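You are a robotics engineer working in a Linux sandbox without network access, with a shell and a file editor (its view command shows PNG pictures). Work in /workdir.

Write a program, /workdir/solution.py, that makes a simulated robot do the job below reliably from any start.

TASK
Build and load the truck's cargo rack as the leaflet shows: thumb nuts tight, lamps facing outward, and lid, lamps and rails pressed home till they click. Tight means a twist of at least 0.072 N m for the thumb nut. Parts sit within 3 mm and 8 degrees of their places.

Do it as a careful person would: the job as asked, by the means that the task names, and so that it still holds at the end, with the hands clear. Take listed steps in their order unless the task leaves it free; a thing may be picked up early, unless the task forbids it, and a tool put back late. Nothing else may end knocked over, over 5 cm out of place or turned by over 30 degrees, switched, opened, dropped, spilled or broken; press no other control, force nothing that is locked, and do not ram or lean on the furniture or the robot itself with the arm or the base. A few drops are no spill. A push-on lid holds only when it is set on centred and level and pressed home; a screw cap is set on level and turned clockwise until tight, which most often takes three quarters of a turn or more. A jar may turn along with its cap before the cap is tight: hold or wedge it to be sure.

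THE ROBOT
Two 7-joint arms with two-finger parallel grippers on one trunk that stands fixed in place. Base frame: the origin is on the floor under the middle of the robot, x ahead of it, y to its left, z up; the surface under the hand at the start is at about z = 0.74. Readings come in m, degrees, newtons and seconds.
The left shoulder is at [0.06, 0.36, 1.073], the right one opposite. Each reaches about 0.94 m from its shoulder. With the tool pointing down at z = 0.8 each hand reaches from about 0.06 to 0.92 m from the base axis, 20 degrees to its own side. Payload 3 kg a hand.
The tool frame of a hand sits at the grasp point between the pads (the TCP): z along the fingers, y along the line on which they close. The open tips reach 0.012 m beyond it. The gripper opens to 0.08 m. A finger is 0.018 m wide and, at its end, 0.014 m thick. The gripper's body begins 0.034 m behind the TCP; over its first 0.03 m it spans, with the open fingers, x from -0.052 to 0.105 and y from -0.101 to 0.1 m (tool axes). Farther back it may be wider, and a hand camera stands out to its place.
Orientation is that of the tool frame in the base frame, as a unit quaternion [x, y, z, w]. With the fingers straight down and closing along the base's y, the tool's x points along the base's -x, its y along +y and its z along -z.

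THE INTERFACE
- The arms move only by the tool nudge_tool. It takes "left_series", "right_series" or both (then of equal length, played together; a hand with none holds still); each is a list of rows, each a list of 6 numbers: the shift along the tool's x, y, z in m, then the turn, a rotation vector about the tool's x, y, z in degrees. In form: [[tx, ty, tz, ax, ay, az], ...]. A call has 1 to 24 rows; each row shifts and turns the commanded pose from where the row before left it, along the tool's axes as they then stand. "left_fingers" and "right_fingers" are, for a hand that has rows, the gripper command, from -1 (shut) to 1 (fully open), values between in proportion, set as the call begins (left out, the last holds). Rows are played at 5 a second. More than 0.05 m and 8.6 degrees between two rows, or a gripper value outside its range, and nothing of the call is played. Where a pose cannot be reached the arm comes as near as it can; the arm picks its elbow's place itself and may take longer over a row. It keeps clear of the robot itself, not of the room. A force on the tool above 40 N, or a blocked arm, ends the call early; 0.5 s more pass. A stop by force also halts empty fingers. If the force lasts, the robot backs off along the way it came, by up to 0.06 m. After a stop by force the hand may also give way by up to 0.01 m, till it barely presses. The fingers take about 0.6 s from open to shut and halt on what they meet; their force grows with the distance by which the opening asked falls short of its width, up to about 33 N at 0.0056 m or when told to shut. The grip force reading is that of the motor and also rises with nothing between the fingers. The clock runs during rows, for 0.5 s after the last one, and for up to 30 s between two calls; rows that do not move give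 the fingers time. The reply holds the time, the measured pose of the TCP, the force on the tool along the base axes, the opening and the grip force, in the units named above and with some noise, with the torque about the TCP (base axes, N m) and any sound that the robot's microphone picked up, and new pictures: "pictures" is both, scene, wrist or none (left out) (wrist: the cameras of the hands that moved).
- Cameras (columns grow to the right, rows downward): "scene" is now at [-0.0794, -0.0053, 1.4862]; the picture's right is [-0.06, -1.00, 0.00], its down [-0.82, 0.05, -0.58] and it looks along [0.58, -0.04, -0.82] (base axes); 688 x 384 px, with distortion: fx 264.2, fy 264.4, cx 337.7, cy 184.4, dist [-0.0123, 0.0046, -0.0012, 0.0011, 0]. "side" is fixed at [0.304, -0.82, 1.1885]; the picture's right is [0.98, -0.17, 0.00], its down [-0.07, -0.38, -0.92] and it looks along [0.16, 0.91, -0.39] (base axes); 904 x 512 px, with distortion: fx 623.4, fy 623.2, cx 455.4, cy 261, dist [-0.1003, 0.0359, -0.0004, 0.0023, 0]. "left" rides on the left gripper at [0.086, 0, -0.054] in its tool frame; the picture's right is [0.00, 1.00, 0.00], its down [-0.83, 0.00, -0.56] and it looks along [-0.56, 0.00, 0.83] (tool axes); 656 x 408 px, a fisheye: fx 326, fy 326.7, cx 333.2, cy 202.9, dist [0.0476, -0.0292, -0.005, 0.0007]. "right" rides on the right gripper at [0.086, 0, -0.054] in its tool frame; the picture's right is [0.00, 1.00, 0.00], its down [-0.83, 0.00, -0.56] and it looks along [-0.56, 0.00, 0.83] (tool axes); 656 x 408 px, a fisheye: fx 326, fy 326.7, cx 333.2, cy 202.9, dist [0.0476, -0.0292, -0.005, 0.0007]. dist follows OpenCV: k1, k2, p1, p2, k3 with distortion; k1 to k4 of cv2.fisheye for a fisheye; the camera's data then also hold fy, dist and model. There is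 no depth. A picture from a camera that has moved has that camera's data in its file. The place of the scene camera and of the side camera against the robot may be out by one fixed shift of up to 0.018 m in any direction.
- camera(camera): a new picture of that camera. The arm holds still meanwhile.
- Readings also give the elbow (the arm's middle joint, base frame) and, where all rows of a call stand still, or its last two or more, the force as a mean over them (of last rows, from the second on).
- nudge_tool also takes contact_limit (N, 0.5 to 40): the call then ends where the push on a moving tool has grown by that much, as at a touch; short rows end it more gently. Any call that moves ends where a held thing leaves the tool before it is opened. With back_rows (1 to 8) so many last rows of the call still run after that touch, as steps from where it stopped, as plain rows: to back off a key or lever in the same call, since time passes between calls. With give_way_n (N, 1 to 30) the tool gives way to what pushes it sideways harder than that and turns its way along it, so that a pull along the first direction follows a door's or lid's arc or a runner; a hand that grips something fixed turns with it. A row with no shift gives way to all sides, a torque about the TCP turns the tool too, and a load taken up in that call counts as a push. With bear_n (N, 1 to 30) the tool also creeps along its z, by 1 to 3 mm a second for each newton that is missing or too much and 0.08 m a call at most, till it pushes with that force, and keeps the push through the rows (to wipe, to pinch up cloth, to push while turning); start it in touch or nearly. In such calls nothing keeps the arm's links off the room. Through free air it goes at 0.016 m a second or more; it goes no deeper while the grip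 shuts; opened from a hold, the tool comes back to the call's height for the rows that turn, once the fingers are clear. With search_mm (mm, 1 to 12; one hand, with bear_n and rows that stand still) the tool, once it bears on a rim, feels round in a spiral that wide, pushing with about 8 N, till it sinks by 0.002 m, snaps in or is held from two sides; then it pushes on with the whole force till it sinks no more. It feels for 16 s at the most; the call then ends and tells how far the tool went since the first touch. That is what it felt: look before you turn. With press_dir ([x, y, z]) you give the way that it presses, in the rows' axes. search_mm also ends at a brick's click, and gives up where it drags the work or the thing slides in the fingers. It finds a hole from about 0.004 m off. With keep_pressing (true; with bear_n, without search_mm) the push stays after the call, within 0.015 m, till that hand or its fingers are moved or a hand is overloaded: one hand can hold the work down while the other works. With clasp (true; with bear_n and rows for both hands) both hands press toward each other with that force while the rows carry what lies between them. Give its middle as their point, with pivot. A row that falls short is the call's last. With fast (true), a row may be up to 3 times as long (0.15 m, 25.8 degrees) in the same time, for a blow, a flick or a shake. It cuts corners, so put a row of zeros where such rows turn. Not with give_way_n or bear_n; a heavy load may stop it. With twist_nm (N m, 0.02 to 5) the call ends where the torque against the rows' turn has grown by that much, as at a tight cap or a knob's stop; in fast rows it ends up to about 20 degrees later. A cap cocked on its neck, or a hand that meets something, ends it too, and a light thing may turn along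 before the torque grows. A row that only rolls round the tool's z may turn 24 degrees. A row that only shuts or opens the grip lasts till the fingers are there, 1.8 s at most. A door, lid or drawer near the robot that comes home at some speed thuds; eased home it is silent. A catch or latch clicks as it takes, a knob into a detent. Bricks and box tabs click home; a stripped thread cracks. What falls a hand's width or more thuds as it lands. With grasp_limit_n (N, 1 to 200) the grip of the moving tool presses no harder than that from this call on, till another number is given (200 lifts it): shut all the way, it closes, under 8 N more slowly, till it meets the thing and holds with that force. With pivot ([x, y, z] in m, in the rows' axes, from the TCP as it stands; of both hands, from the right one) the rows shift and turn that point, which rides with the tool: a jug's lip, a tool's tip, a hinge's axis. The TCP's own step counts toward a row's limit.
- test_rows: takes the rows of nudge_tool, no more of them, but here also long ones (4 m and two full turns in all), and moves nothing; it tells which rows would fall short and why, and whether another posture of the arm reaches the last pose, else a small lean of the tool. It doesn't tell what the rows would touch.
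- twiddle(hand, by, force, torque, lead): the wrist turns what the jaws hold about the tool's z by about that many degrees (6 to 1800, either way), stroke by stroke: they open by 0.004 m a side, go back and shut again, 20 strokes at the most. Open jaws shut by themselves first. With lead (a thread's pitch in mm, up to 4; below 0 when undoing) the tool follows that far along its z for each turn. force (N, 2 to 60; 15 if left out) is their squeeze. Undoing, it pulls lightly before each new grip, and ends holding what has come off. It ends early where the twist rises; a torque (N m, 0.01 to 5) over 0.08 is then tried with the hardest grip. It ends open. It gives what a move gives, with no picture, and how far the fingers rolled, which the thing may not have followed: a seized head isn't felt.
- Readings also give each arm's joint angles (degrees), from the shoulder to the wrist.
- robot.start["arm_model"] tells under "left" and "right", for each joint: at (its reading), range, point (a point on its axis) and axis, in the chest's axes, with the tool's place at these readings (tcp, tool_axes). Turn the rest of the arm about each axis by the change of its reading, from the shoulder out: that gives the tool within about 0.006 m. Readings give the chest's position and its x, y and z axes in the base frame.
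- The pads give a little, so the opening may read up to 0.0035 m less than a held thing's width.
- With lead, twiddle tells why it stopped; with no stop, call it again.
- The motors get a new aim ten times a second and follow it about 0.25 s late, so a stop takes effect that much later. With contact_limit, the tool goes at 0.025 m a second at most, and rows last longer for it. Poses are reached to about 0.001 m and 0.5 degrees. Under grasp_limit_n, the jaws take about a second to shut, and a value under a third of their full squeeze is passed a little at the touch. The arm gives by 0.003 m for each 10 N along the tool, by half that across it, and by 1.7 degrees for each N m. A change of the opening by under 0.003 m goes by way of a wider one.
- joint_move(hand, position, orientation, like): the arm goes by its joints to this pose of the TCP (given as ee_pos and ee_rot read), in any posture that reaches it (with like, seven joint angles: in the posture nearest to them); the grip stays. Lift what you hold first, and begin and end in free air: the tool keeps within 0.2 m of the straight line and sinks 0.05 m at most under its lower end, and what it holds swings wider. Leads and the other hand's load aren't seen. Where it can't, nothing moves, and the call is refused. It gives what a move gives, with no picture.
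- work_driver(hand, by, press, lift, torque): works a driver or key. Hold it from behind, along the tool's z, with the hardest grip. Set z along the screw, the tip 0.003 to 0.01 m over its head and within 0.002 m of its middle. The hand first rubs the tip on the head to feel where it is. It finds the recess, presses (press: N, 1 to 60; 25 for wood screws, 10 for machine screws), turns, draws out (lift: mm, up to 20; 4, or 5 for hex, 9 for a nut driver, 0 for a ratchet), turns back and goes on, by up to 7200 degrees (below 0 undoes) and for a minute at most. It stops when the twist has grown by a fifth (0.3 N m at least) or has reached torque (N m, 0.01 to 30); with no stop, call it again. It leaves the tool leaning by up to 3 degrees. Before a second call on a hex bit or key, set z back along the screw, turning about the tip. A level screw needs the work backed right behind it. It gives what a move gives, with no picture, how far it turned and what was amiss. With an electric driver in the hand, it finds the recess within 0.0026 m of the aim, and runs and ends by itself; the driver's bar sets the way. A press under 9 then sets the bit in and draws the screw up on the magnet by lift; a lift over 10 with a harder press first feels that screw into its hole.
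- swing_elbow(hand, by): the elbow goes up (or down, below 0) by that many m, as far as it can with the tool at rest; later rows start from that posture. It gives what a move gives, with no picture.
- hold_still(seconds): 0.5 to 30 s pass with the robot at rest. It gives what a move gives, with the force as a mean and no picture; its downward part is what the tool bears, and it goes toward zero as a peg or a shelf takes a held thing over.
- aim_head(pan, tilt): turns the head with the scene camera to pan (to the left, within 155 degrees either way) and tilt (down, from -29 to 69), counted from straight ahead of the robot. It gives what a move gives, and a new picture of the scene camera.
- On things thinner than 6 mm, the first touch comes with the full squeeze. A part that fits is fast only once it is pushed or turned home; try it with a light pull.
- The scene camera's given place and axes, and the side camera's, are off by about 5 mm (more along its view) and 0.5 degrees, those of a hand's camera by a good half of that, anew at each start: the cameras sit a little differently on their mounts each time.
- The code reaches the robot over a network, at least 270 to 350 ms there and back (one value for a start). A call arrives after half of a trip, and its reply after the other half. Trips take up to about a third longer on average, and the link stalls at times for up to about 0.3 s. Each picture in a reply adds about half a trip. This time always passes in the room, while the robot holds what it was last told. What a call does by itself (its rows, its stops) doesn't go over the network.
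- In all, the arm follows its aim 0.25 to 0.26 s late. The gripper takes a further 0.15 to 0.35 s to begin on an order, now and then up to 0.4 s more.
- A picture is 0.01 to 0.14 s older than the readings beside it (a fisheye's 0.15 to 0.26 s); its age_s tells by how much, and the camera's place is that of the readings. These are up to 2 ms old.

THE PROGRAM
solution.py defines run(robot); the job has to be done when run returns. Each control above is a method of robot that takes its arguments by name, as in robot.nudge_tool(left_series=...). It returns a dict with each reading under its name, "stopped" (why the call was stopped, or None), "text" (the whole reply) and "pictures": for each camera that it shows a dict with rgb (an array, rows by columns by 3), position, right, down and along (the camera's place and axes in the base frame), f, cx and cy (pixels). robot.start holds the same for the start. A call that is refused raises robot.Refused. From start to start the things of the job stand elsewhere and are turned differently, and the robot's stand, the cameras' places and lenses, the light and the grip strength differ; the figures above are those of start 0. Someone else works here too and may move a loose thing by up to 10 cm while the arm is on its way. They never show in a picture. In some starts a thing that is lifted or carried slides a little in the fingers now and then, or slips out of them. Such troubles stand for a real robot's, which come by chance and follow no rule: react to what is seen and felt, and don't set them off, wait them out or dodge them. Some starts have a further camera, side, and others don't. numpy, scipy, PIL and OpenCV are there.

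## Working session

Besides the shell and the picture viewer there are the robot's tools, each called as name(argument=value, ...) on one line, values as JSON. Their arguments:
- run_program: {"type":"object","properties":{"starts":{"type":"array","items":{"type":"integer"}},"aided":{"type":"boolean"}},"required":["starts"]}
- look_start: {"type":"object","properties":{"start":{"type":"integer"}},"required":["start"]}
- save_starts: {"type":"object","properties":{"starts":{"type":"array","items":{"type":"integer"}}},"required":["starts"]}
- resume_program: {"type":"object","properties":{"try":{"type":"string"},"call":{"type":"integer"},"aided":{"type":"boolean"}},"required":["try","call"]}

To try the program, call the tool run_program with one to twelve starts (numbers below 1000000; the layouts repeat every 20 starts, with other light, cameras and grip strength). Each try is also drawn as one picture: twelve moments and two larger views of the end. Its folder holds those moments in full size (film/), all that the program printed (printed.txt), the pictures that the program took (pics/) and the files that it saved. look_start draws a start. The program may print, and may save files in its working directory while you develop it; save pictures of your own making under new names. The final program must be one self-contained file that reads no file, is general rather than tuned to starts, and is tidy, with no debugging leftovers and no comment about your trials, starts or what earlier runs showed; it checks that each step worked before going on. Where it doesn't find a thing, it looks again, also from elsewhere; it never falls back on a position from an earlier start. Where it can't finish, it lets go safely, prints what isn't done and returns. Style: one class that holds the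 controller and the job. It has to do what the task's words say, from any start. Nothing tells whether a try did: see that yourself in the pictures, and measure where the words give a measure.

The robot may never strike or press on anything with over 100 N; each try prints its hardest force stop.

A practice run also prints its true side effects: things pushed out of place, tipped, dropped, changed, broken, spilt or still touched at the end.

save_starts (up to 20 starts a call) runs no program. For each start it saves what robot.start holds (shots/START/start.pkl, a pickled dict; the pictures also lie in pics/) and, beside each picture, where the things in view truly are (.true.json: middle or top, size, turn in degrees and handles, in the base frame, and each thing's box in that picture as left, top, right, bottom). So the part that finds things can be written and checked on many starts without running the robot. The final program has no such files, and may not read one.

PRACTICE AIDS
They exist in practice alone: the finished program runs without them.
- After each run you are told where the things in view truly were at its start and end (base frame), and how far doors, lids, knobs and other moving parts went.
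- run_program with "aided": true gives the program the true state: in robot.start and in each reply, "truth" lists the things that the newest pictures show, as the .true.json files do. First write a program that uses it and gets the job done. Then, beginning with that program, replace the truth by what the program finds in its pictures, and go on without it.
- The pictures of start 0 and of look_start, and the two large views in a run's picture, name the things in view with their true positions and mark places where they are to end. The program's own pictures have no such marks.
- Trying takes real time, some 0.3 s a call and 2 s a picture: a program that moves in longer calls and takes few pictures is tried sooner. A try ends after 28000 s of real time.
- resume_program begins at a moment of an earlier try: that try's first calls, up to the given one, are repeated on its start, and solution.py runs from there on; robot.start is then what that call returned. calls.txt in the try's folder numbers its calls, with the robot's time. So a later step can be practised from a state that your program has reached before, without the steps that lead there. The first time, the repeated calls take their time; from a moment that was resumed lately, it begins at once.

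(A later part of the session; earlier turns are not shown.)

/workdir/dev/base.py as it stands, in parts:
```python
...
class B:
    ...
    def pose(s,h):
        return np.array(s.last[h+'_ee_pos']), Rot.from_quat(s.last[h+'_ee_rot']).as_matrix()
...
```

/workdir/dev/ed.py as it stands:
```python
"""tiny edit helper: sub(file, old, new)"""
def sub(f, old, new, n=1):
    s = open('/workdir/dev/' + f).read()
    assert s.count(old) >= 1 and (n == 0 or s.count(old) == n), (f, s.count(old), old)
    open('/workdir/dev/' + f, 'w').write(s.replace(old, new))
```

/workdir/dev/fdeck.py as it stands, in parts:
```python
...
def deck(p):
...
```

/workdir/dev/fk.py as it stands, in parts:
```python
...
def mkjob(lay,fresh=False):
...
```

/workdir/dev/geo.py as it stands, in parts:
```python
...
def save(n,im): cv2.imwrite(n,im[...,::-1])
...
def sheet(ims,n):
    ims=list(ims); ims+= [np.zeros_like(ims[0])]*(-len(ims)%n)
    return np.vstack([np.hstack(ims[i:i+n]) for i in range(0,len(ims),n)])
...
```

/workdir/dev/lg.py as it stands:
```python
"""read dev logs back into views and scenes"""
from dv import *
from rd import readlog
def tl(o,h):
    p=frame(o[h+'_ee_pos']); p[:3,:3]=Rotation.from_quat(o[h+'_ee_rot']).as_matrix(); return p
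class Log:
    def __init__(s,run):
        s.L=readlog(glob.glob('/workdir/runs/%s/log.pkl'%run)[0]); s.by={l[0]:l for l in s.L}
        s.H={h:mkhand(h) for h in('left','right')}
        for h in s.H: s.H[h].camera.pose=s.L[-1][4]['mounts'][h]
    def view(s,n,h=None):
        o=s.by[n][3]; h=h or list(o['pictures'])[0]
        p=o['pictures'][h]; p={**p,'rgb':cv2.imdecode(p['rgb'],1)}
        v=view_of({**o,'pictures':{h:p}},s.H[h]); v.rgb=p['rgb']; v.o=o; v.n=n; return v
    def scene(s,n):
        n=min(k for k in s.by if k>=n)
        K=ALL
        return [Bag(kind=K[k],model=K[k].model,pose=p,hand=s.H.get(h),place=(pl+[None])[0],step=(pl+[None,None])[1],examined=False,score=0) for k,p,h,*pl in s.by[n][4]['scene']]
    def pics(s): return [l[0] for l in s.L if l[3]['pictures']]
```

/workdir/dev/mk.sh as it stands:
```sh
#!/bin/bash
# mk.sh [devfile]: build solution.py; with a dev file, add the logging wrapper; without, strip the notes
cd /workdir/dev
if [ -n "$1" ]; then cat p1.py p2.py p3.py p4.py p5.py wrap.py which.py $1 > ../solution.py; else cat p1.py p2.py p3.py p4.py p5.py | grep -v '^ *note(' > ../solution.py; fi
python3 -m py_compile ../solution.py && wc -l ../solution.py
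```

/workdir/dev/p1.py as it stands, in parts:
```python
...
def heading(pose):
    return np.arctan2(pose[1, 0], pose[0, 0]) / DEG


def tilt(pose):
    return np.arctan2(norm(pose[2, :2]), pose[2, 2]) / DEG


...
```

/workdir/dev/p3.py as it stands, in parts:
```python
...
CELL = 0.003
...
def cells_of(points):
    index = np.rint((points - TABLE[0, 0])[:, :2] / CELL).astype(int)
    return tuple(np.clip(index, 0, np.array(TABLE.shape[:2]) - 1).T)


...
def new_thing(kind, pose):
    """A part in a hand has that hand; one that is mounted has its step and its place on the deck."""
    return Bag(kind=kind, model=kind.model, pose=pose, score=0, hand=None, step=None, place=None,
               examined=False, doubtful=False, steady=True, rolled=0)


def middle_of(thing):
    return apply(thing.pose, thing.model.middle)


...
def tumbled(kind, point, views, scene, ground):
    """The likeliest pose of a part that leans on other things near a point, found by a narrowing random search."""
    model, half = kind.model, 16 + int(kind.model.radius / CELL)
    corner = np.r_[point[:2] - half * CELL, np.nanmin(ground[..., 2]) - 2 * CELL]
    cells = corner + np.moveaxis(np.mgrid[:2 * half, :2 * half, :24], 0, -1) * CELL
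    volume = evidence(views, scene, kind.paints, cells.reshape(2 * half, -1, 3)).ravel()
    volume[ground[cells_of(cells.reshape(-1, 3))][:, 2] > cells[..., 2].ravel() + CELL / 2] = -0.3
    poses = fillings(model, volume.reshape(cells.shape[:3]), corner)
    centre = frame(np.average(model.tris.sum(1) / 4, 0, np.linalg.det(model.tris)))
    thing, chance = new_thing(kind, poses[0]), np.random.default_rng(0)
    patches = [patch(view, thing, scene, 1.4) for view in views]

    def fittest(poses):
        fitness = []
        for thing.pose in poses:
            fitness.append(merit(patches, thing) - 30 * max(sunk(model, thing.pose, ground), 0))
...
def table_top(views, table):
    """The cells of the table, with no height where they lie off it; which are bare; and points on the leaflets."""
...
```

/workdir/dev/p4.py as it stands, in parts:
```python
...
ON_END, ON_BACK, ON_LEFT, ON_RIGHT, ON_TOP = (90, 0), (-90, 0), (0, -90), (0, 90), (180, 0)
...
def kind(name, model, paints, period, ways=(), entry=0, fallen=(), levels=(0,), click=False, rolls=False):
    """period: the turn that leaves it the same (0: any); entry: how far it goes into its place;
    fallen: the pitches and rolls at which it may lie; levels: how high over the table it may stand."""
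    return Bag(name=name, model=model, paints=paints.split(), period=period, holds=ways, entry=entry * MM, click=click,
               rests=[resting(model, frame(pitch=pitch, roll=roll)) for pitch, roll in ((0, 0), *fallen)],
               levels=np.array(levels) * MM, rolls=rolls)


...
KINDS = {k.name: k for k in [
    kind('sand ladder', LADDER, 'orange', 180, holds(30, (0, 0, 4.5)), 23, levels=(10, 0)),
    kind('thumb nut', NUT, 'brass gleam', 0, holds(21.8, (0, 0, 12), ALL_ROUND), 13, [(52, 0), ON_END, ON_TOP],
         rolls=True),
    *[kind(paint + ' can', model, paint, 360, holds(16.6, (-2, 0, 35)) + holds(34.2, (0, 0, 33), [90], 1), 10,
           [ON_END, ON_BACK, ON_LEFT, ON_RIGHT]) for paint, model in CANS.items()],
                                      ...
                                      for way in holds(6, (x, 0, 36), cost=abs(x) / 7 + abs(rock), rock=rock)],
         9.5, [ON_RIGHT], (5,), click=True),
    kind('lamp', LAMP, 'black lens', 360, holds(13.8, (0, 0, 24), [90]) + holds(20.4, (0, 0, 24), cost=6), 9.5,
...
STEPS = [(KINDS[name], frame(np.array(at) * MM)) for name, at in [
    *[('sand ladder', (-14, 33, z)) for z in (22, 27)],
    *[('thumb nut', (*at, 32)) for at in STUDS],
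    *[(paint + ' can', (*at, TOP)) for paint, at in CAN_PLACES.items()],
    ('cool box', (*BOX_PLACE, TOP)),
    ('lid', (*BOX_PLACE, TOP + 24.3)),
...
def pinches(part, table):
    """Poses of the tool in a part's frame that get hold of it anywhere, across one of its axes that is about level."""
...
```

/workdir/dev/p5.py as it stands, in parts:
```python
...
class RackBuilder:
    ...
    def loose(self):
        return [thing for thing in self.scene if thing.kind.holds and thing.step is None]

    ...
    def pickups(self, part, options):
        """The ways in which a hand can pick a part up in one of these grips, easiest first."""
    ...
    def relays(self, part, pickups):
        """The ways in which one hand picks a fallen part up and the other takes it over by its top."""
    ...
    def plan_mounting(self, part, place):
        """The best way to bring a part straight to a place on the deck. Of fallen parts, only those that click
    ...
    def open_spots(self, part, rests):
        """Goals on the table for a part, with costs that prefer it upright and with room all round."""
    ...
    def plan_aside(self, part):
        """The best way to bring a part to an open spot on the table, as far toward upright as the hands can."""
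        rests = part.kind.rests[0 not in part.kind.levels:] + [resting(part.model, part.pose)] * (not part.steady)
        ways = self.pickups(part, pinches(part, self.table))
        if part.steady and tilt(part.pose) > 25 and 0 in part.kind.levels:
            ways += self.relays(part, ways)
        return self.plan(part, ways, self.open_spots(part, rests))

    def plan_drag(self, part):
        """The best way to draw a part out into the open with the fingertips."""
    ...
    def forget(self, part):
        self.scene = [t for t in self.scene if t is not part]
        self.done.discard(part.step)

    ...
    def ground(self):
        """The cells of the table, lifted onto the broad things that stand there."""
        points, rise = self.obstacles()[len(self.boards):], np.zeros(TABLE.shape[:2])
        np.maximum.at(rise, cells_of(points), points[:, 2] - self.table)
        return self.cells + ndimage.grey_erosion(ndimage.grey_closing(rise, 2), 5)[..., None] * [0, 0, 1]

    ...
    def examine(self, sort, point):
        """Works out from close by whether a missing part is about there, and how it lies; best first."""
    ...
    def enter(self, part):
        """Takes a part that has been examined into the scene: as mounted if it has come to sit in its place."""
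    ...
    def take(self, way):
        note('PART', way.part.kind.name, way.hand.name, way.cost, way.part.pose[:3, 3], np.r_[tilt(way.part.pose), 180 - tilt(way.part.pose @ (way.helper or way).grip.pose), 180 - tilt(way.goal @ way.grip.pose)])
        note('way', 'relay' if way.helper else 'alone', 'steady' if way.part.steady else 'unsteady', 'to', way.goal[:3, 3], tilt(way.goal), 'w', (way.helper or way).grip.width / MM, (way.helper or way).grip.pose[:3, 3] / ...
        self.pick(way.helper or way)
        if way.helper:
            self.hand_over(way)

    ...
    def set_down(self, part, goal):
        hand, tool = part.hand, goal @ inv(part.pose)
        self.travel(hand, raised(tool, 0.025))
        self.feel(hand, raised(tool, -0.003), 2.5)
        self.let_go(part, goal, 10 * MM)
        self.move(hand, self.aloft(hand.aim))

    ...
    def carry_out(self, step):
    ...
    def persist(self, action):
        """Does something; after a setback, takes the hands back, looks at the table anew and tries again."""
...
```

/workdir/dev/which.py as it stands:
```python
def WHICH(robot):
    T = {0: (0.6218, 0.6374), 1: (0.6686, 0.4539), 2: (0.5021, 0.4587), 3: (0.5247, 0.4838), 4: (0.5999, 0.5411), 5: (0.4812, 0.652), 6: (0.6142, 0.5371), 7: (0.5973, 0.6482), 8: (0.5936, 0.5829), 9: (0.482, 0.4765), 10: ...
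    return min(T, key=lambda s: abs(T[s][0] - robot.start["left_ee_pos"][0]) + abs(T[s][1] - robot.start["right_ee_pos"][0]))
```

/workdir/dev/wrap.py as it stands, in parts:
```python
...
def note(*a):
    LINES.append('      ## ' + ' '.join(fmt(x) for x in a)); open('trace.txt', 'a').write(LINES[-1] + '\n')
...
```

View /workdir/runs/033_start122/film.png

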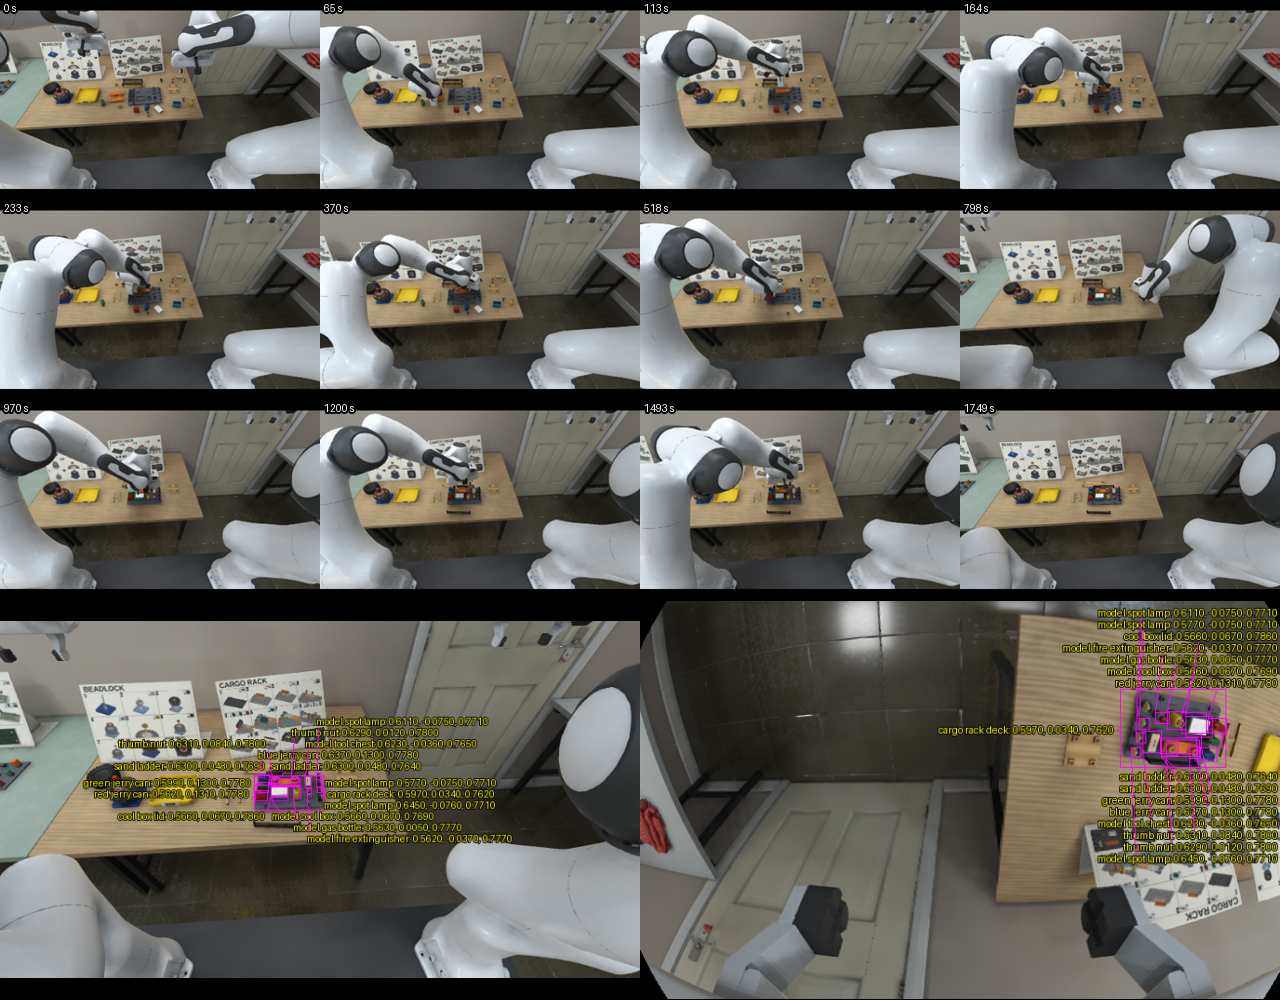

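```bash
cd /workdir/dev; export OMP_NUM_THREADS=1 OPENBLAS_NUM_THREADS=1; sed -n 195,210p p1.py; python3 - <<'E'
from lg import *
L=Log('033_start122'); print(L.pics())
ims=[L.view(n).rgb for n in (31,32,33,43)]
save('/tmp/a.png',sheet(ims,2))
E
```

```text
EXTINGUISHER = join(CYLINDER, LEVER)
LAMP = join(
    lathe('black', [(12.4, -7), (20.4, -3.7), (20.4, 5.1)], (0, 0, 23.8), pitch=90),
    lathe('steel', [(20.6, 5.1), (20.6, 6.6)], (0, 0, 23.8), pitch=90),
    lathe('lens', [(17.5, 6.6), (17.5, 6.8)], (0, 0, 23.8), pitch=90),
    block('black', 5.7, 5.7, 0, 9), block('black', 9.5, 9.5, 9, 14))
RAIL = join(
    loft('black', [rect(157, 4.5, 27.5), rect(157.4, 6, 28.7), rect(157.4, 6, 35.3), rect(155, 3.5, 36.7)]),
    block('black', 150, 4.4, 15.3, 18.5), *[block('black', 4.2, 4.4, 18.5, 27.5, (x, 0, 0)) for x in (-25, 25)],
    *[lathe('black', [(5.5, 0), (5.5, 9.8), (6.9, 9.8), (6.9, 27.5)], (x, 0, 0)) for x in (-75, 75)])
LADDER_HOLDER = join(*[block('beech', 8, 96, 0, 10, (x, 0, 0)) for x in (-22, 22)], block('beech', 36, 12, 0, 4))
RAIL_HOLDER = join(block('beech', 168, 62, 0, 5),
                   *[pocket('beech', (12.6,), 9.8, 2.9, (x, y, 5)) for x, y in product((-75, 75), (-22, 22))])
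LAMP_HOLDER = join(block('beech', 87, 81, 0, 5),
                   *[pocket('beech', (12.8, 12.8), 9.5, 2.7, (x, y, 5)) for x, y in product((-28, 28), (-25, 25))])
TRAY = join(loft('lemon', [rect(148, 134, 0, 12), rect(150, 136, 26.5, 12), rect(145, 131, 26.5, 9.5),
[5, 6, 7, 8, 9, 10, 12, 13, 14, 15, 16, 17, 18, 19, 20, 23, 24, 31, 32, 33, 36, 37, 38, 39, 40, 41, 43, 44, 45, 46, 47, 48, 51, 52, 53, 54, 55, 56, 58, 59, 60, 61, 62, 63, 66, 67, 68, 69, 70, 71, 73, 74, 75, 76, 77, 78, 81, 82, 83, 84, 85, 86, 88, 89, 90, 91, 92, 93, 96, 97, 98, 99, 100, 101, 103, 104, 105, 106, 107, 108]
```

View /tmp/a.png

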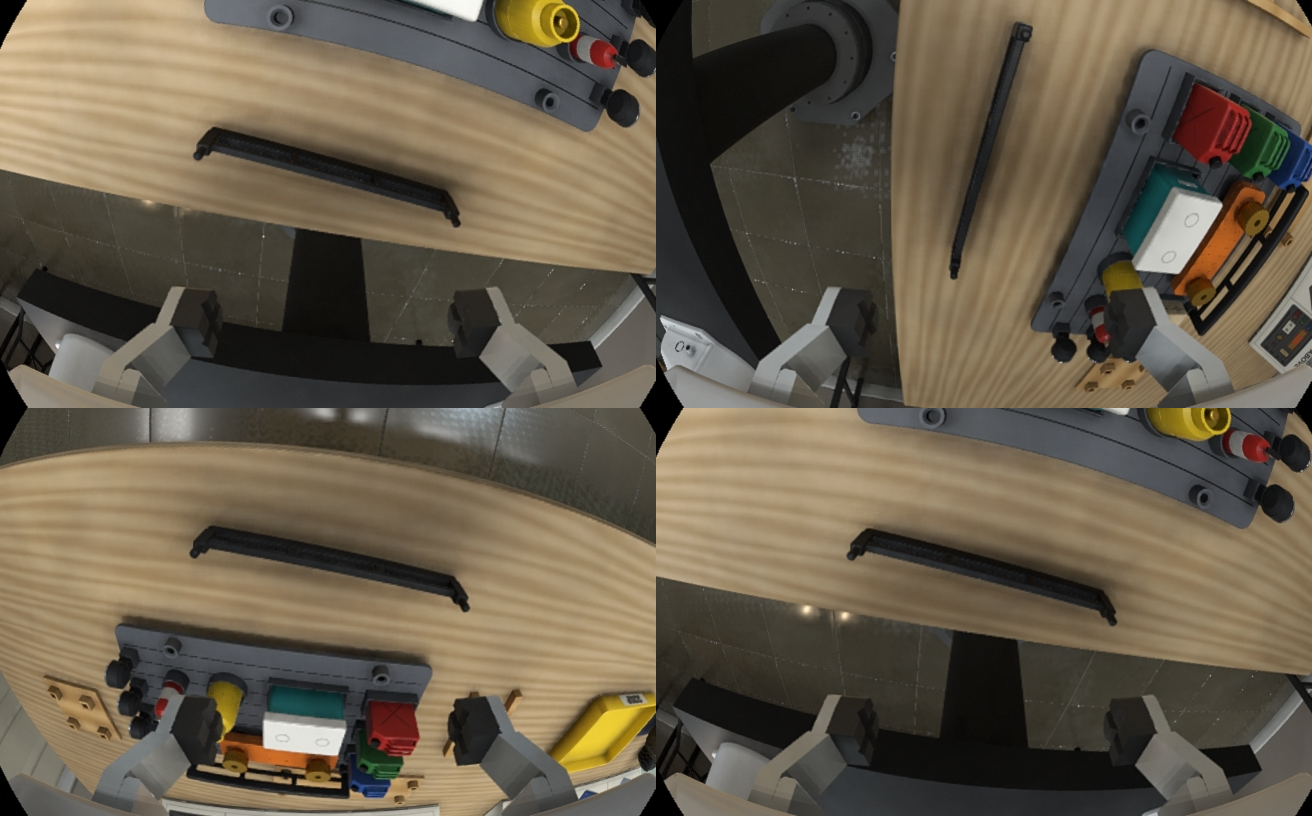

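```bash
cd /workdir/dev; export OMP_NUM_THREADS=1 OPENBLAS_NUM_THREADS=1; python3 - <<'E'
from ed import sub
sub('p4.py',"9.5, [ON_RIGHT], (5,), click=True)","9.5, [ON_RIGHT, ON_TOP], (5,), click=True)")
sub('p3.py',"""    volume[ground[cells_of(cells.reshape(-1, 3))][:, 2] > cells[..., 2].ravel() + CELL / 2] = -0.3
""","""    volume[~(ground[cells_of(cells.reshape(-1, 3))][:, 2] < cells[..., 2].ravel() + CELL / 2)] = -0.3
""")
E
cat > rl4.py <<'E'
from fk import *
L=Log('033_start122')
sv=[L.view(n,h) for n in range(5,11) for h in('left','right')]
job=mkjob(2); job.scene=L.scene(34)
for t in job.scene: t.doubtful=False; t.steady=True
job.deck=job.scene[0]; job.table=job.deck.pose[2,3]
job.cells,job.bare,job.boards=table_top(sv,job.table)
V=[L.view(n) for n in (31,32,33)]; job.look_round=lambda p:V
RackBuilder.examine.__globals__['note']=lambda *a:print(*[np.round(x,3) if isinstance(x,np.ndarray) else x for x in a])
t=time.time(); f=job.examine(KINDS['rail'],np.array([0.455,0.07,0.756])); print(time.time()-t)
part=f[0]; job.enter(part); print(part.steady,tilt(part.pose))
pickle.dump((job.table,job.cells,job.bare,job.boards,[(t.kind.name,t.pose,t.place,t.step) for t in job.scene]),open('/tmp/rl4.pkl','wb'))
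t=time.time(); p=tumbled(KINDS['rail'],np.array([0.455,0.07,0.756]),V,job.scene[:-1],job.ground()); print('tumbled',p.score,middle_of(p),p.pose[2],time.time()-t)
for nm,fn in (('direct',lambda:job.plan_mounting(part,STEPS[17][1])),('aside',lambda:job.plan_aside(part)),('drag',lambda:job.plan_drag(part))):
    t=time.time(); w=fn(); print(nm,w.effort,w.cost,'%.0fs'%(time.time()-t), getattr(w,'helper',None) is not None, hasattr(w,'goal') and tilt(w.goal))
E
python3 rl4.py
```

```text
examine rail [0.46 0.07 0.76] [  0.5  449.2   74.71 758.68   0.    -0.    -1.  ] [  0.49 449.21  74.75 758.68   0.    -0.    -1.  ] [ -0.05 525.87  42.22 778.49  -0.01  -0.06   1.  ]
43.565913915634155
True 179.9999999999427
tumbled 0.4956494246239242 [0.45 0.07 0.76] [ 0.   -0.   -1.    0.78] 34.148632526397705
direct 10.1370288657371 10.137041859097529 2s True 0.06662441410759296
aside 6.5497040198992655 103.89970401989927 1s False 180.0
drag inf inf 0s False False
```

```bash
cd /workdir/dev; ./mk.sh xr.py
```

```text
1971 ../solution.py
```

resume_program(try="032_start122", call=320)

```text
start 122: the program ran to its end; ended at 995 s after 20 calls; force stops 0; side effects: none; picture: runs/034_start122/film.png
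truly, at the start (base frame, m): cargo rack deck middle [0.599, 0.032, 0.762], turned -89.0 degrees; sand ladder middle [0.575, 0.236, 0.752], turned -85.0 degrees; sand ladder middle [0.636, 0.242, 0.752], turned -85.0 degrees; red jerry can middle [0.464, 0.089, 0.764], turned 81.0 degrees; green jerry can middle [0.542, 0.325, 0.764], turned 7.0 degrees; blue jerry can middle [0.481, 0.019, 0.764], turned 139.0 degrees; model cool box middle [0.497, -0.187, 0.755], turned -100.0 degrees; model gas bottle middle [0.497, -0.292, 0.763], turned -9.0 degrees; model fire extinguisher middle [0.738, -0.193, 0.763], turned -167.0 degrees; model tool chest middle [0.787, -0.256, 0.751], turned -11.0 degrees; thumb nut middle [0.509, 0.203, 0.748], turned 42.0 degrees; thumb nut middle [0.733, 0.258, 0.748], turned 77.0 degrees; cool box lid middle [0.47, -0.058, 0.747], turned -145.0 degrees; model spot lamp middle [0.43, 0.012, 0.757], turned -157.0 degrees; model spot lamp middle [0.753, -0.102, 0.757], turned -77.0 degrees; model spot lamp middle [0.736, -0.29, 0.757], turned 117.0 degrees
truly, at the end (base frame, m): cargo rack deck middle [0.597, 0.034, 0.762], turned -92.0 degrees; sand ladder middle [0.63, 0.048, 0.764], turned -92.0 degrees; sand ladder middle [0.63, 0.048, 0.769], turned -92.0 degrees; red jerry can middle [0.562, 0.131, 0.778], turned -92.0 degrees; green jerry can middle [0.599, 0.13, 0.778], turned -92.0 degrees; blue jerry can middle [0.637, 0.13, 0.778], turned -91.0 degrees; model cool box middle [0.566, 0.067, 0.769], turned -92.0 degrees; model gas bottle middle [0.563, 0.005, 0.777], turned 35.0 degrees; model fire extinguisher middle [0.562, -0.037, 0.777], turned -90.0 degrees; model tool chest middle [0.623, -0.036, 0.765], turned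 -91.0 degrees; thumb nut middle [0.631, 0.084, 0.78], turned 15.0 degrees; thumb nut middle [0.629, 0.012, 0.78], turned 4.0 degrees; cool box lid middle [0.566, 0.067, 0.786], turned -91.0 degrees; model spot lamp middle [0.577, -0.075, 0.771], turned -91.0 degrees; model spot lamp middle [0.645, -0.076, 0.771], turned -92.0 degrees; model spot lamp middle [0.611, -0.075, 0.771], turned -91.0 degrees
step 17 True
```

```bash
cd /workdir/dev; export OMP_NUM_THREADS=1 OPENBLAS_NUM_THREADS=1; python3 sm.py '034_start122' | cut -c1-260; tail -25 ../runs/034_start122/trace.txt | cut -c1-200
```

```text
== 034_start122 RESUME:032_start122:320 876.3 D0.60
      14 EXAMINE rail [0.527 0.04 0.774] [0.366 527 42.4 774 -0.01 0.00 1] [0.289 528 41.9 773 -0.03 0.01 1] [0.217 413 47 797 0.29 -0.916 0.278] PRESS:rail D0.53
      ## RESUME 032_start122:320 876.3
1 t878/8 nudge left=2 fingers=-0.7 -> [525.7,23.6,818.0] F[0.04,-0.12,0.02] M[0.0,0.0,0.03] w12.0 q3,7=[7,-51]
2 t883/12 nudge left=20 fast=True -> [458.8,449.7,1295.3] F[0.4,-0.9,-0.1] M[0.0,0.02,-0.01] w12.0 q3,7=[-11,-8]
3 t884/13 nudge right=2 fingers=-0.41 -> [459.8,-449.6,1297.2] F[0.1,0.04,0.06] M[-0.02,-0.01,-0.01] w23.5 q3,7=[14,-19]
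4 t886/14 nudge right=2 -> [460.8,-450.5,1299.6] F[-0.3,0.6,0.4] M[-0.01,0.02,-0.02] w23.5 q3,7=[14,-18]
5 t890/20 nudge left=17 right=17 fast=True picture=wrist fingers=1 fingers=1 -> [520.6,331.5,1035.9] F[0.27,0.23,-0.29] M[-0.02,-0.02,-0.01] w79.8 q3,7=[-4,3]
6 t893/25 nudge left=10 right=10 fast=True picture=wrist fingers=1 fingers=1 -> [679.4,331.1,1038.9] F[0.26,-0.12,0.03] M[0.0,0.03,-0.01] w79.8 q3,7=[-4,1]
7 t897/31 nudge left=14 right=14 fast=True picture=wrist fingers=1 fingers=1 -> [360.9,331.0,1037.1] F[-0.12,0.07,-0.06] M[0.01,-0.02,-0.02] w79.8 q3,7=[-2,5]
8 t901/36 nudge left=12 right=12 fast=True picture=wrist fingers=1 fingers=1 -> [360.6,99.1,1036.3] F[-0.02,0.01,0.04] M[0.03,0.0,-0.02] w79.8 q3,7=[17,28]
9 t904/41 nudge left=10 right=10 fast=True picture=wrist fingers=1 fingers=1 -> [519.1,100.0,1040.0] F[0.0,-0.13,-0.21] M[0.0,0.03,-0.04] w79.8 q3,7=[13,25]
10 t908/47 nudge left=10 right=10 fast=True picture=wrist fingers=1 fingers=1 -> [679.6,101.8,1039.5] F[0.16,0.12,-0.11] M[-0.03,0.02,0.02] w79.8 q3,7=[10,24]
      ## deck 0.6049 [0.679 0.03 0.08 0.00 0.00 0.03]
11 t937/91 nudge right=11 fast=True -> [459.4,-451.0,1300.1] F[0.8,0.0,0.2] M[-0.03,0.03,0.01] w80.2 q3,7=[15,-19]
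12 t941/98 nudge left=17 fast=True picture=wrist fingers=1.0 -> [526.4,41.4,866.4] F[-0.07,0.41,-0.2] M[0.0,0.0,0.02] w79.8 q3,7=[35,-117]
13 t945/102 nudge left=11 fast=True picture=wrist fingers=1.0 -> [526.9,41.4,867.0] F[0.14,0.11,-0.28] M[0.0,0.01,0.03] w79.8 q3,7=[20,-37]
14 t948/106 nudge left=11 fast=True picture=wrist fingers=1.0 -> [527.6,40.3,866.2] F[0.31,-0.05,0.03] M[0.01,0.03,0.0] w79.8 q3,7=[5,45]
      ## examine rail [0.527 0.04 0.774] [0.366 527 42.4 774 -0.01 0.00 1] [0.289 528 41.9 773 -0.03 0.01 1] [0.217 413 47 797 0.29 -0.916 0.278]
      ## press rail
15 t980/175 nudge left=6 fingers=-1.0 -> [527.8,42.6,814.7] F[0.2,-0.7,0.7] M[-0.02,-0.04,0.04] w0.1 q3,7=[6,38]
16 t984/182 nudge left=14 bear_n=25 give_wa=1 press_d=[-0.0,0.0,1.0] -> [528.2,42.2,802.4] F[-1.12,0.93,19.64] M[-0.02,0.01,-0.03] w0.1 q3,7=[5,38] | heard: snap
17 t986/186 nudge left=6 bear_n=1.5 give_wa=1 press_d=[0.01,0.0,1.0] -> [526.8,43.2,802.7] F[1.29,-1.72,4.52] M[0.01,-0.01,-0.02] w0.1 q3,7=[5,38]
18 t988/189 nudge left=6 picture=wrist -> [526.8,44.3,866.3] F[0.0,0.21,-0.24] M[0.02,0.02,0.04] w0.1 q3,7=[6,37]
      ## deck 0.53 [-0.199 -0.123 0.02 -0.00 0.01 0.02]
19 t991/192 nudge left=2 fingers=-0.85 -> [526.8,44.3,866.2] F[-0.01,-0.05,-0.06] M[0.02,0.01,0.0] w6.1 q3,7=[6,37]
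20 t995/195 nudge left=17 fast=True -> [461.2,449.8,1299.8] F[0.1,0.4,0.2] M[-0.01,0.0,-0.01] w6.1 q3,7=[-15,-7]
```

```bash
cd /workdir/dev; head -4 ../runs/033_start122/trace.txt | cut -c1-200; grep -n "^31[6-9] \|^32[0-1] " ../runs/032_start122/trace.txt | cut -c1-260; wc -l ../runs/033_start122/calls.txt; sed -n '318,324p;346,356p' ../runs/033_start122/calls.txt; sed -n '316,322p' ../runs/034_start122/calls.txt; cat x6.py
```

```text
      ## RESUME 032_start122:320 875.4
1 t877/874 nudge left=2 fingers=-0.85 -> [532.1,24.9,864.5] F[0.16,0.18,-0.1] M[-0.01,-0.04,0.0] w6.0 q3,7=[7,-53]
2 t882/876 nudge left=17 fast=True -> [461.1,450.2,1299.2] F[0.5,-0.7,-0.1] M[-0.01,0.02,-0.01] w6.0 q3,7=[-10,-8]
3 t883/877 nudge right=2 fingers=-0.41 -> [460.1,-449.6,1297.3] F[0.1,0.04,0.06] M[-0.02,-0.01,-0.01] w23.5 q3,7=[14,-19]
523:316 t862/2079 nudge left=7 picture=wrist fingers=-0.6 -> [752.6,105.5,863.7] F[0.21,0.07,-0.42] M[0.03,-0.02,0.01] w15.8 q3,7=[5,-71]
525:317 t867/2092 nudge left=5 picture=wrist -> [752.0,105.8,814.2] F[0.25,-0.07,-0.02] M[0.02,0.01,0.01] w15.8 q3,7=[5,-71]
527:318 t870/2095 nudge left=12 contact=3 -> [753.2,106.9,784.4] F[0.3,-0.3,0.8] M[-0.04,-0.03,-0.02] w15.8 q3,7=[4,-71]
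528:319 t872/2096 nudge left=2 fingers=-1.0 -> [753.1,106.9,784.4] F[-0.14,0.0,-0.1] M[-0.01,0.01,0.01] w5.9 q3,7=[4,-71]
530:320 t875/2100 nudge left=17 picture=wrist -> [531.9,25.4,865.1] F[0.2,0.0,0.6] M[0.0,0.01,0.0] w0.0 q3,7=[7,-53] | stopped in row 13 (left hand): the held thing left the tool; the commanded pose is now the measured one
532:321 t877/2101 nudge left=2 fingers=-0.85 -> [532.0,25.2,864.6] F[0.1,0.02,0.17] M[-0.01,-0.02,0.02] w6.0 q3,7=[7,-53]
430 ../runs/033_start122/calls.txt
318 870.4 s nudge_tool
319 872.0 s nudge_tool
320 875.4 s nudge_tool
321 877.2 s nudge_tool
322 881.5 s nudge_tool
323 882.9 s nudge_tool
324 884.2 s nudge_tool
346 1060.0 s nudge_tool
347 1064.1 s nudge_tool
348 1067.3 s nudge_tool
349 1069.0 s nudge_tool
350 1070.6 s nudge_tool
351 1073.6 s nudge_tool
352 1076.8 s nudge_tool
353 1080.1 s nudge_tool
354 1111.5 s nudge_tool
355 1115.6 s nudge_tool
356 1120.0 s nudge_tool
316 861.8 s nudge_tool
317 866.7 s nudge_tool
318 870.4 s nudge_tool
319 872.0 s nudge_tool
320 876.3 s nudge_tool
321 878.1 s nudge_tool
322 883.0 s nudge_tool
SALT = 0
def DEV(job, robot):
    """practice harness: lets every third part fall once on its way"""
    k = WHICH(robot); rng = np.random.default_rng(k + 100 * SALT)
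    todo = set(DROPS(k)); insert = job.insert
    def dropping(part, place):
        step = job.left_to_do()[0]
        if step not in todo: return insert(part, place)
        todo.discard(step); hand = part.hand
        goal = raised(job.deck.pose @ place @ inv(part.pose), part.kind.entry + 0.014)
        up, over = job.aloft(hand.aim), job.aloft(goal); f = rng.uniform(*SPAN)
        a = between(hand, up, over, [np.clip(f, 0, 1)])[0]
        if f < 0: a = raised(a, f * 0.3 * (up[2, 3] - hand.aim[2, 3]) / 0.3)
        if f > 1: a = raised(a, (1 - f) * (over[2, 3] - goal[2, 3]) * 3)
        job.move(hand, *([a] if f < 0 else [up, a] if f <= 1 else [up, over, a]))
        to = over if f >= 0 else up
        b = between(hand, a, to, [min(1, 0.1 / (norm((to - a)[:3, 3]) + 1e-3), 50 / (abs(tool_yaw(hand, a)[0] - tool_yaw(hand, to)[0]) + 1))])[0]
        note('DROP', part.kind.name, f, a[:3, 3])
        job.nudge(hand, rows_of(between(hand, a, b, np.linspace(0, 1, 5))), job.width(hand) + 2 * MM, fast=True)
        job.nudge(hand, STILL * 2, 0)
        raise Setback('dropped on purpose')
    job.insert = dropping
    if not SCREW: job.screw = lambda nut: None
    job.persist(job.take_stock)
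    for step in range(len(STEPS)):
        if not job.persist(job.advance):
            note('GIVEUP', STEPS[step][0].name); job.persist(job.withdraw); job.done.add(step)
            if all(t.step != step for t in job.scene):
                ghost = new_thing(STEPS[step][0], np.eye(4)); job.mount(ghost, step, frame((0, 0, -0.2))); job.scene.append(ghost); job.clicks += ghost.kind.click
    job.persist(job.withdraw)
def DROPS(k): return [s for s in range(18) if (s + k) % 4 == 0]
SPAN = (-0.4, 0.9)
SCREW = False
```

```bash
cd /workdir/dev; cat wrap.py | tail -30; cat > x9.py <<'E'
def DEV(job, robot):
    """practice harness: stands a rail on its top, forgets it, and lets the job go on"""
    job.persist(job.take_stock)
    sort = KINDS['rail']; k = WHICH(robot)
    rails = [t for t in job.loose() if t.kind is sort]
    best = None
    goals = sorted(job.open_spots(rails[0], [sort.rests[2]]), key=lambda g: g[1])
    for goal, cost in [g for g in goals if abs(g[0][2, 3] - goals[0][0][2, 3]) < 1e-4][:6]:
        ghost = new_thing(sort, goal)
        for way in job.relays(ghost, job.pickups(ghost, pinches(ghost, job.table))):
            for part in rails:
                for first in job.pickups(part, [way.grip]):
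                    if first.hand is way.hand and (best is None or way.effort + first.effort < best[0]):
                        best = (way.effort + first.effort, way, first, goal)
    e, way, first, goal = best; part = first.part
    note('STAND', e, goal[:3, 3], heading(goal))
    job.take(Bag(part=part, hand=way.helper.hand, grip=way.helper.grip, helper=first, goal=goal, cost=e,
                 offer=way.offer @ inv(way.helper.grip.pose) @ way.grip.pose))
    job.set_down(part, goal); job.forget(part); job.lost_at = goal[:3, 3]
    for step in (16, 17):
        print('step', step, job.persist(lambda: job.carry_out(step)))
    job.persist(job.withdraw)
    raise RuntimeError('harness ends here on purpose')
E
./mk.sh x9.py
```

```text
    LINES.append('      ## ' + ' '.join(fmt(x) for x in a)); open('trace.txt', 'a').write(LINES[-1] + '\n')
def state():
    j = JOB[0]
    return dict(mounts={h.name: h.camera.pose for h in j.hands}, table=j.table,
                scene=[(t.kind.name, t.pose, t.hand.name if t.hand else None, t.place, t.step) for t in j.scene])
class Spy:
    def __init__(s, robot): s.r = robot; s.start = robot.start; s.Refused = robot.Refused; s.n = 0; s.f = open('log.pkl', 'wb')
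    def __getattr__(s, name):
        def call(**kw):
            st = state(); s.n += 1
            o = getattr(s.r, name)(**kw)
            hs = [h for h in ('left', 'right') if h + '_series' in kw or kw.get('hand') == h]; h = hs[0] if hs else 'left'
            known = set(s.start) | {'stopped', 'left_mean force', 'right_mean force'}
            extra = [l.replace('the force on the tool changed by as much as was asked; the commanded pose now lies on the row\'s line, as far along as the tool got', 'CONTACT') for l in o['text'].split('\n') if l.split(':')[0] not in known and 'joints allow' not in l]
            opt = {k: (len(v) if 'series' in k else np.round(v, 2).tolist() if not isinstance(v, (str, bool)) else v) for k, v in kw.items() if v is not False and not (k == 'pictures' and v == 'none')}
            line = '%d t%.0f/%.0f %s %s' % (s.n, o.get('time', 0), time.time() - T0, name[:5], ' '.join('%s=%s' % (k.replace('_series', '').replace('left_', '').replace('right_', '')[:7], v) for k, v in opt.items()))
            if h + '_ee_pos' in o:
                line += ' -> %s F%s M%s w%.1f q3,7=%s' % (np.round(np.array(o[h + '_ee_pos']) * 1000, 1).tolist(), o.get(h + '_mean force', o[h + '_ft_force']), o[h + '_moment'], o[h + '_gripper_width'] * 1000, [round(o[h + '_joint angles'][k]) for k in (2, 6)])
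            open('trace.txt', 'a').write(line.replace(', ', ',') + (' | ' + ' | '.join(extra) if extra else '') + '\n')
            pics = {c: {**p, 'rgb': cv2.imencode('.png', p['rgb'])[1]} for c, p in o['pictures'].items()}
            pickle.dump((s.n, name, kw, {**o, 'pictures': pics}, st), s.f); s.f.flush()
            return o
        return call
def run(robot):
    spy = Spy(robot); job = JOB[0] = RackBuilder(spy)
    try:
        DEV(job, robot)
    except Exception:
        print(traceback.format_exc()[-700:])
    pickle.dump((spy.n + 1, 'end', {}, {'pictures': {}}, state()), spy.f); spy.f.close()
1970 ../solution.py
```

run_program(starts=[2,7,13], aided=true)

```text
start 2: the program ran to its end; ended at 322 s after 84 calls; force stops 0; side effects: none; picture: runs/035_start2/film.png
truly, at the start (base frame, m): cargo rack deck middle [0.599, 0.032, 0.762], turned -89.0 degrees; sand ladder middle [0.575, 0.236, 0.752], turned -85.0 degrees; sand ladder middle [0.636, 0.242, 0.752], turned -85.0 degrees; red jerry can middle [0.464, 0.089, 0.764], turned 81.0 degrees; green jerry can middle [0.542, 0.325, 0.764], turned 7.0 degrees; blue jerry can middle [0.481, 0.019, 0.764], turned 139.0 degrees; model cool box middle [0.497, -0.187, 0.755], turned -100.0 degrees; model gas bottle middle [0.497, -0.292, 0.763], turned -9.0 degrees; model fire extinguisher middle [0.738, -0.193, 0.763], turned -167.0 degrees; model tool chest middle [0.787, -0.256, 0.751], turned -11.0 degrees; thumb nut middle [0.509, 0.203, 0.748], turned 42.0 degrees; thumb nut middle [0.733, 0.258, 0.748], turned 77.0 degrees; cool box lid middle [0.47, -0.058, 0.747], turned -145.0 degrees; model spot lamp middle [0.43, 0.012, 0.757], turned -157.0 degrees; model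 spot lamp middle [0.753, -0.102, 0.757], turned -77.0 degrees; model spot lamp middle [0.736, -0.29, 0.757], turned 117.0 degrees
truly, at the end (base frame, m): cargo rack deck middle [0.598, 0.032, 0.762], turned -89.0 degrees; sand ladder middle [0.575, 0.236, 0.752], turned -85.0 degrees; sand ladder middle [0.636, 0.242, 0.752], turned -85.0 degrees; red jerry can middle [0.464, 0.089, 0.764], turned 81.0 degrees; green jerry can middle [0.542, 0.325, 0.764], turned 7.0 degrees; blue jerry can middle [0.481, 0.019, 0.764], turned 139.0 degrees; model cool box middle [0.497, -0.187, 0.755], turned -100.0 degrees; model gas bottle middle [0.497, -0.292, 0.763], turned -9.0 degrees; model fire extinguisher middle [0.738, -0.193, 0.763], turned -167.0 degrees; model tool chest middle [0.787, -0.256, 0.751], turned -11.0 degrees; thumb nut middle [0.509, 0.203, 0.748], turned 42.0 degrees; thumb nut middle [0.733, 0.258, 0.748], turned 77.0 degrees; cool box lid middle [0.47, -0.058, 0.747], turned -145.0 degrees; model spot lamp middle [0.43, 0.012, 0.757], turned -157.0 degrees; model spot lamp middle [0.753, -0.102, 0.757], turned -77.0 degrees; model spot lamp middle [0.736, -0.29, 0.757], turned 117.0 degrees
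step 16 True
Setback: no rail is in sight.
step 17 True
Traceback (most recent call last):
  File "solution.py", line 1941, in run
    DEV(job, robot)
    ~~~^^^^^^^^^^^^
  File "solution.py", line 1970, in DEV
    raise RuntimeError('harness ends here on purpose')
RuntimeError: harness ends here on purpose

start 7: the program ran to its end; ended at 294 s after 78 calls; force stops 0; side effects: cr rail0 is still touched; picture: runs/035_start7/film.png
truly, at the start (base frame, m): cargo rack deck middle [0.588, 0.047, 0.762], turned -89.0 degrees; sand ladder middle [0.482, 0.29, 0.752], turned -100.0 degrees; sand ladder middle [0.543, 0.279, 0.752], turned -100.0 degrees; red jerry can middle [0.721, 0.224, 0.764], turned -56.0 degrees; green jerry can middle [0.551, 0.381, 0.764], turned 24.0 degrees; blue jerry can middle [0.793, 0.371, 0.764], turned -7.0 degrees; model cool box middle [0.45, 0.11, 0.755], turned -37.0 degrees; model gas bottle middle [0.699, -0.233, 0.763], turned 75.0 degrees; model fire extinguisher middle [0.472, -0.078, 0.763], turned 52.0 degrees; model tool chest middle [0.753, -0.107, 0.751], turned 73.0 degrees; thumb nut middle [0.635, 0.258, 0.748], turned 44.0 degrees; thumb nut middle [0.478, 0.2, 0.748], turned -158.0 degrees; cool box lid middle [0.51, -0.142, 0.747], turned -89.0 degrees; model spot lamp middle [0.416, -0.06, 0.757], turned -137.0 degrees; model spot lamp middle [0.621, -0.279, 0.757], turned 148.0 degrees; model spot lamp middle [0.743, -0.159, 0.757], turned 118.0 degrees
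truly, at the end (base frame, m): cargo rack deck middle [0.588, 0.047, 0.762], turned -89.0 degrees; sand ladder middle [0.482, 0.29, 0.752], turned -100.0 degrees; sand ladder middle [0.543, 0.279, 0.752], turned -100.0 degrees; red jerry can middle [0.721, 0.224, 0.764], turned -56.0 degrees; green jerry can middle [0.551, 0.381, 0.764], turned 24.0 degrees; blue jerry can middle [0.793, 0.371, 0.764], turned -7.0 degrees; model cool box middle [0.45, 0.11, 0.755], turned -37.0 degrees; model gas bottle middle [0.699, -0.233, 0.763], turned 75.0 degrees; model fire extinguisher middle [0.472, -0.078, 0.763], turned 52.0 degrees; model tool chest middle [0.753, -0.107, 0.751], turned 73.0 degrees; thumb nut middle [0.635, 0.258, 0.748], turned 44.0 degrees; thumb nut middle [0.478, 0.2, 0.748], turned -158.0 degrees; cool box lid middle [0.51, -0.142, 0.747], turned -89.0 degrees; model spot lamp middle [0.416, -0.06, 0.757], turned -137.0 degrees; model spot lamp middle [0.621, -0.279, 0.757], turned 148.0 degrees; model spot lamp middle [0.743, -0.159, 0.757], turned 118.0 degrees
step 16 True
Setback: no rail is in sight.
Setback: a move was refused: it found no way there; nothing moved.
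Setback: the hand fell short of its goal.
Setback: the hand fell short of its goal.
Setback: the hand fell short of its goal.
Setback: the hand fell short of its goal.
step 17 False
Setback: the hand fell short of its goal.
Setback: the hand fell short of its goal.
Setback: the hand fell short of its goal.
Setback: the hand fell short of its goal.
Setback: the hand fell short of its goal.
Setback: the hand fell short of its goal.
Traceback (most recent call last):
  File "solution.py", line 1941, in run
    DEV(job, robot)
    ~~~^^^^^^^^^^^^
  File "solution.py", line 1970, in DEV
    raise RuntimeError('harness ends here on purpose')
RuntimeError: harness ends here on purpose

start 13: the program ran to its end; ended at 288 s after 75 calls; force stops 0; side effects: none; picture: runs/035_start13/film.png
truly, at the start (base frame, m): cargo rack deck middle [0.563, -0.014, 0.762], turned 90.0 degrees; sand ladder middle [0.564, 0.178, 0.752], turned -83.0 degrees; sand ladder middle [0.626, 0.185, 0.752], turned -83.0 degrees; red jerry can middle [0.751, 0.237, 0.764], turned -136.0 degrees; green jerry can middle [0.457, 0.204, 0.764], turned 167.0 degrees; blue jerry can middle [0.731, 0.163, 0.764], turned -2.0 degrees; model cool box middle [0.564, -0.256, 0.755], turned 127.0 degrees; model gas bottle middle [0.7, -0.351, 0.763], turned -103.0 degrees; model fire extinguisher middle [0.443, -0.228, 0.763], turned 35.0 degrees; model tool chest middle [0.488, -0.301, 0.751], turned -113.0 degrees; thumb nut middle [0.432, 0.076, 0.748], turned -29.0 degrees; thumb nut middle [0.684, 0.133, 0.748], turned 92.0 degrees; cool box lid middle [0.416, -0.309, 0.747], turned -85.0 degrees; model spot lamp middle [0.57, -0.329, 0.757], turned -77.0 degrees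; model spot lamp middle [0.65, -0.339, 0.757], turned 108.0 degrees; model spot lamp middle [0.439, -0.116, 0.757], turned -28.0 degrees
truly, at the end (base frame, m): cargo rack deck middle [0.563, -0.015, 0.762], turned 90.0 degrees; sand ladder middle [0.564, 0.178, 0.752], turned -83.0 degrees; sand ladder middle [0.626, 0.185, 0.752], turned -83.0 degrees; red jerry can middle [0.751, 0.237, 0.764], turned -136.0 degrees; green jerry can middle [0.457, 0.204, 0.764], turned 167.0 degrees; blue jerry can middle [0.731, 0.163, 0.764], turned -2.0 degrees; model cool box middle [0.564, -0.256, 0.755], turned 127.0 degrees; model gas bottle middle [0.7, -0.351, 0.763], turned -103.0 degrees; model fire extinguisher middle [0.443, -0.228, 0.763], turned 35.0 degrees; model tool chest middle [0.488, -0.301, 0.751], turned -113.0 degrees; thumb nut middle [0.432, 0.076, 0.748], turned -29.0 degrees; thumb nut middle [0.684, 0.133, 0.748], turned 92.0 degrees; cool box lid middle [0.416, -0.309, 0.747], turned -85.0 degrees; model spot lamp middle [0.57, -0.329, 0.757], turned -77.0 degrees; model spot lamp middle [0.65, -0.339, 0.757], turned 108.0 degrees; model spot lamp middle [0.439, -0.116, 0.757], turned -28.0 degrees
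step 16 True
Setback: no rail is in sight.
step 17 True
Traceback (most recent call last):
  File "solution.py", line 1941, in run
    DEV(job, robot)
    ~~~^^^^^^^^^^^^
  File "solution.py", line 1970, in DEV
    raise RuntimeError('harness ends here on purpose')
RuntimeError: harness ends here on purpose
```

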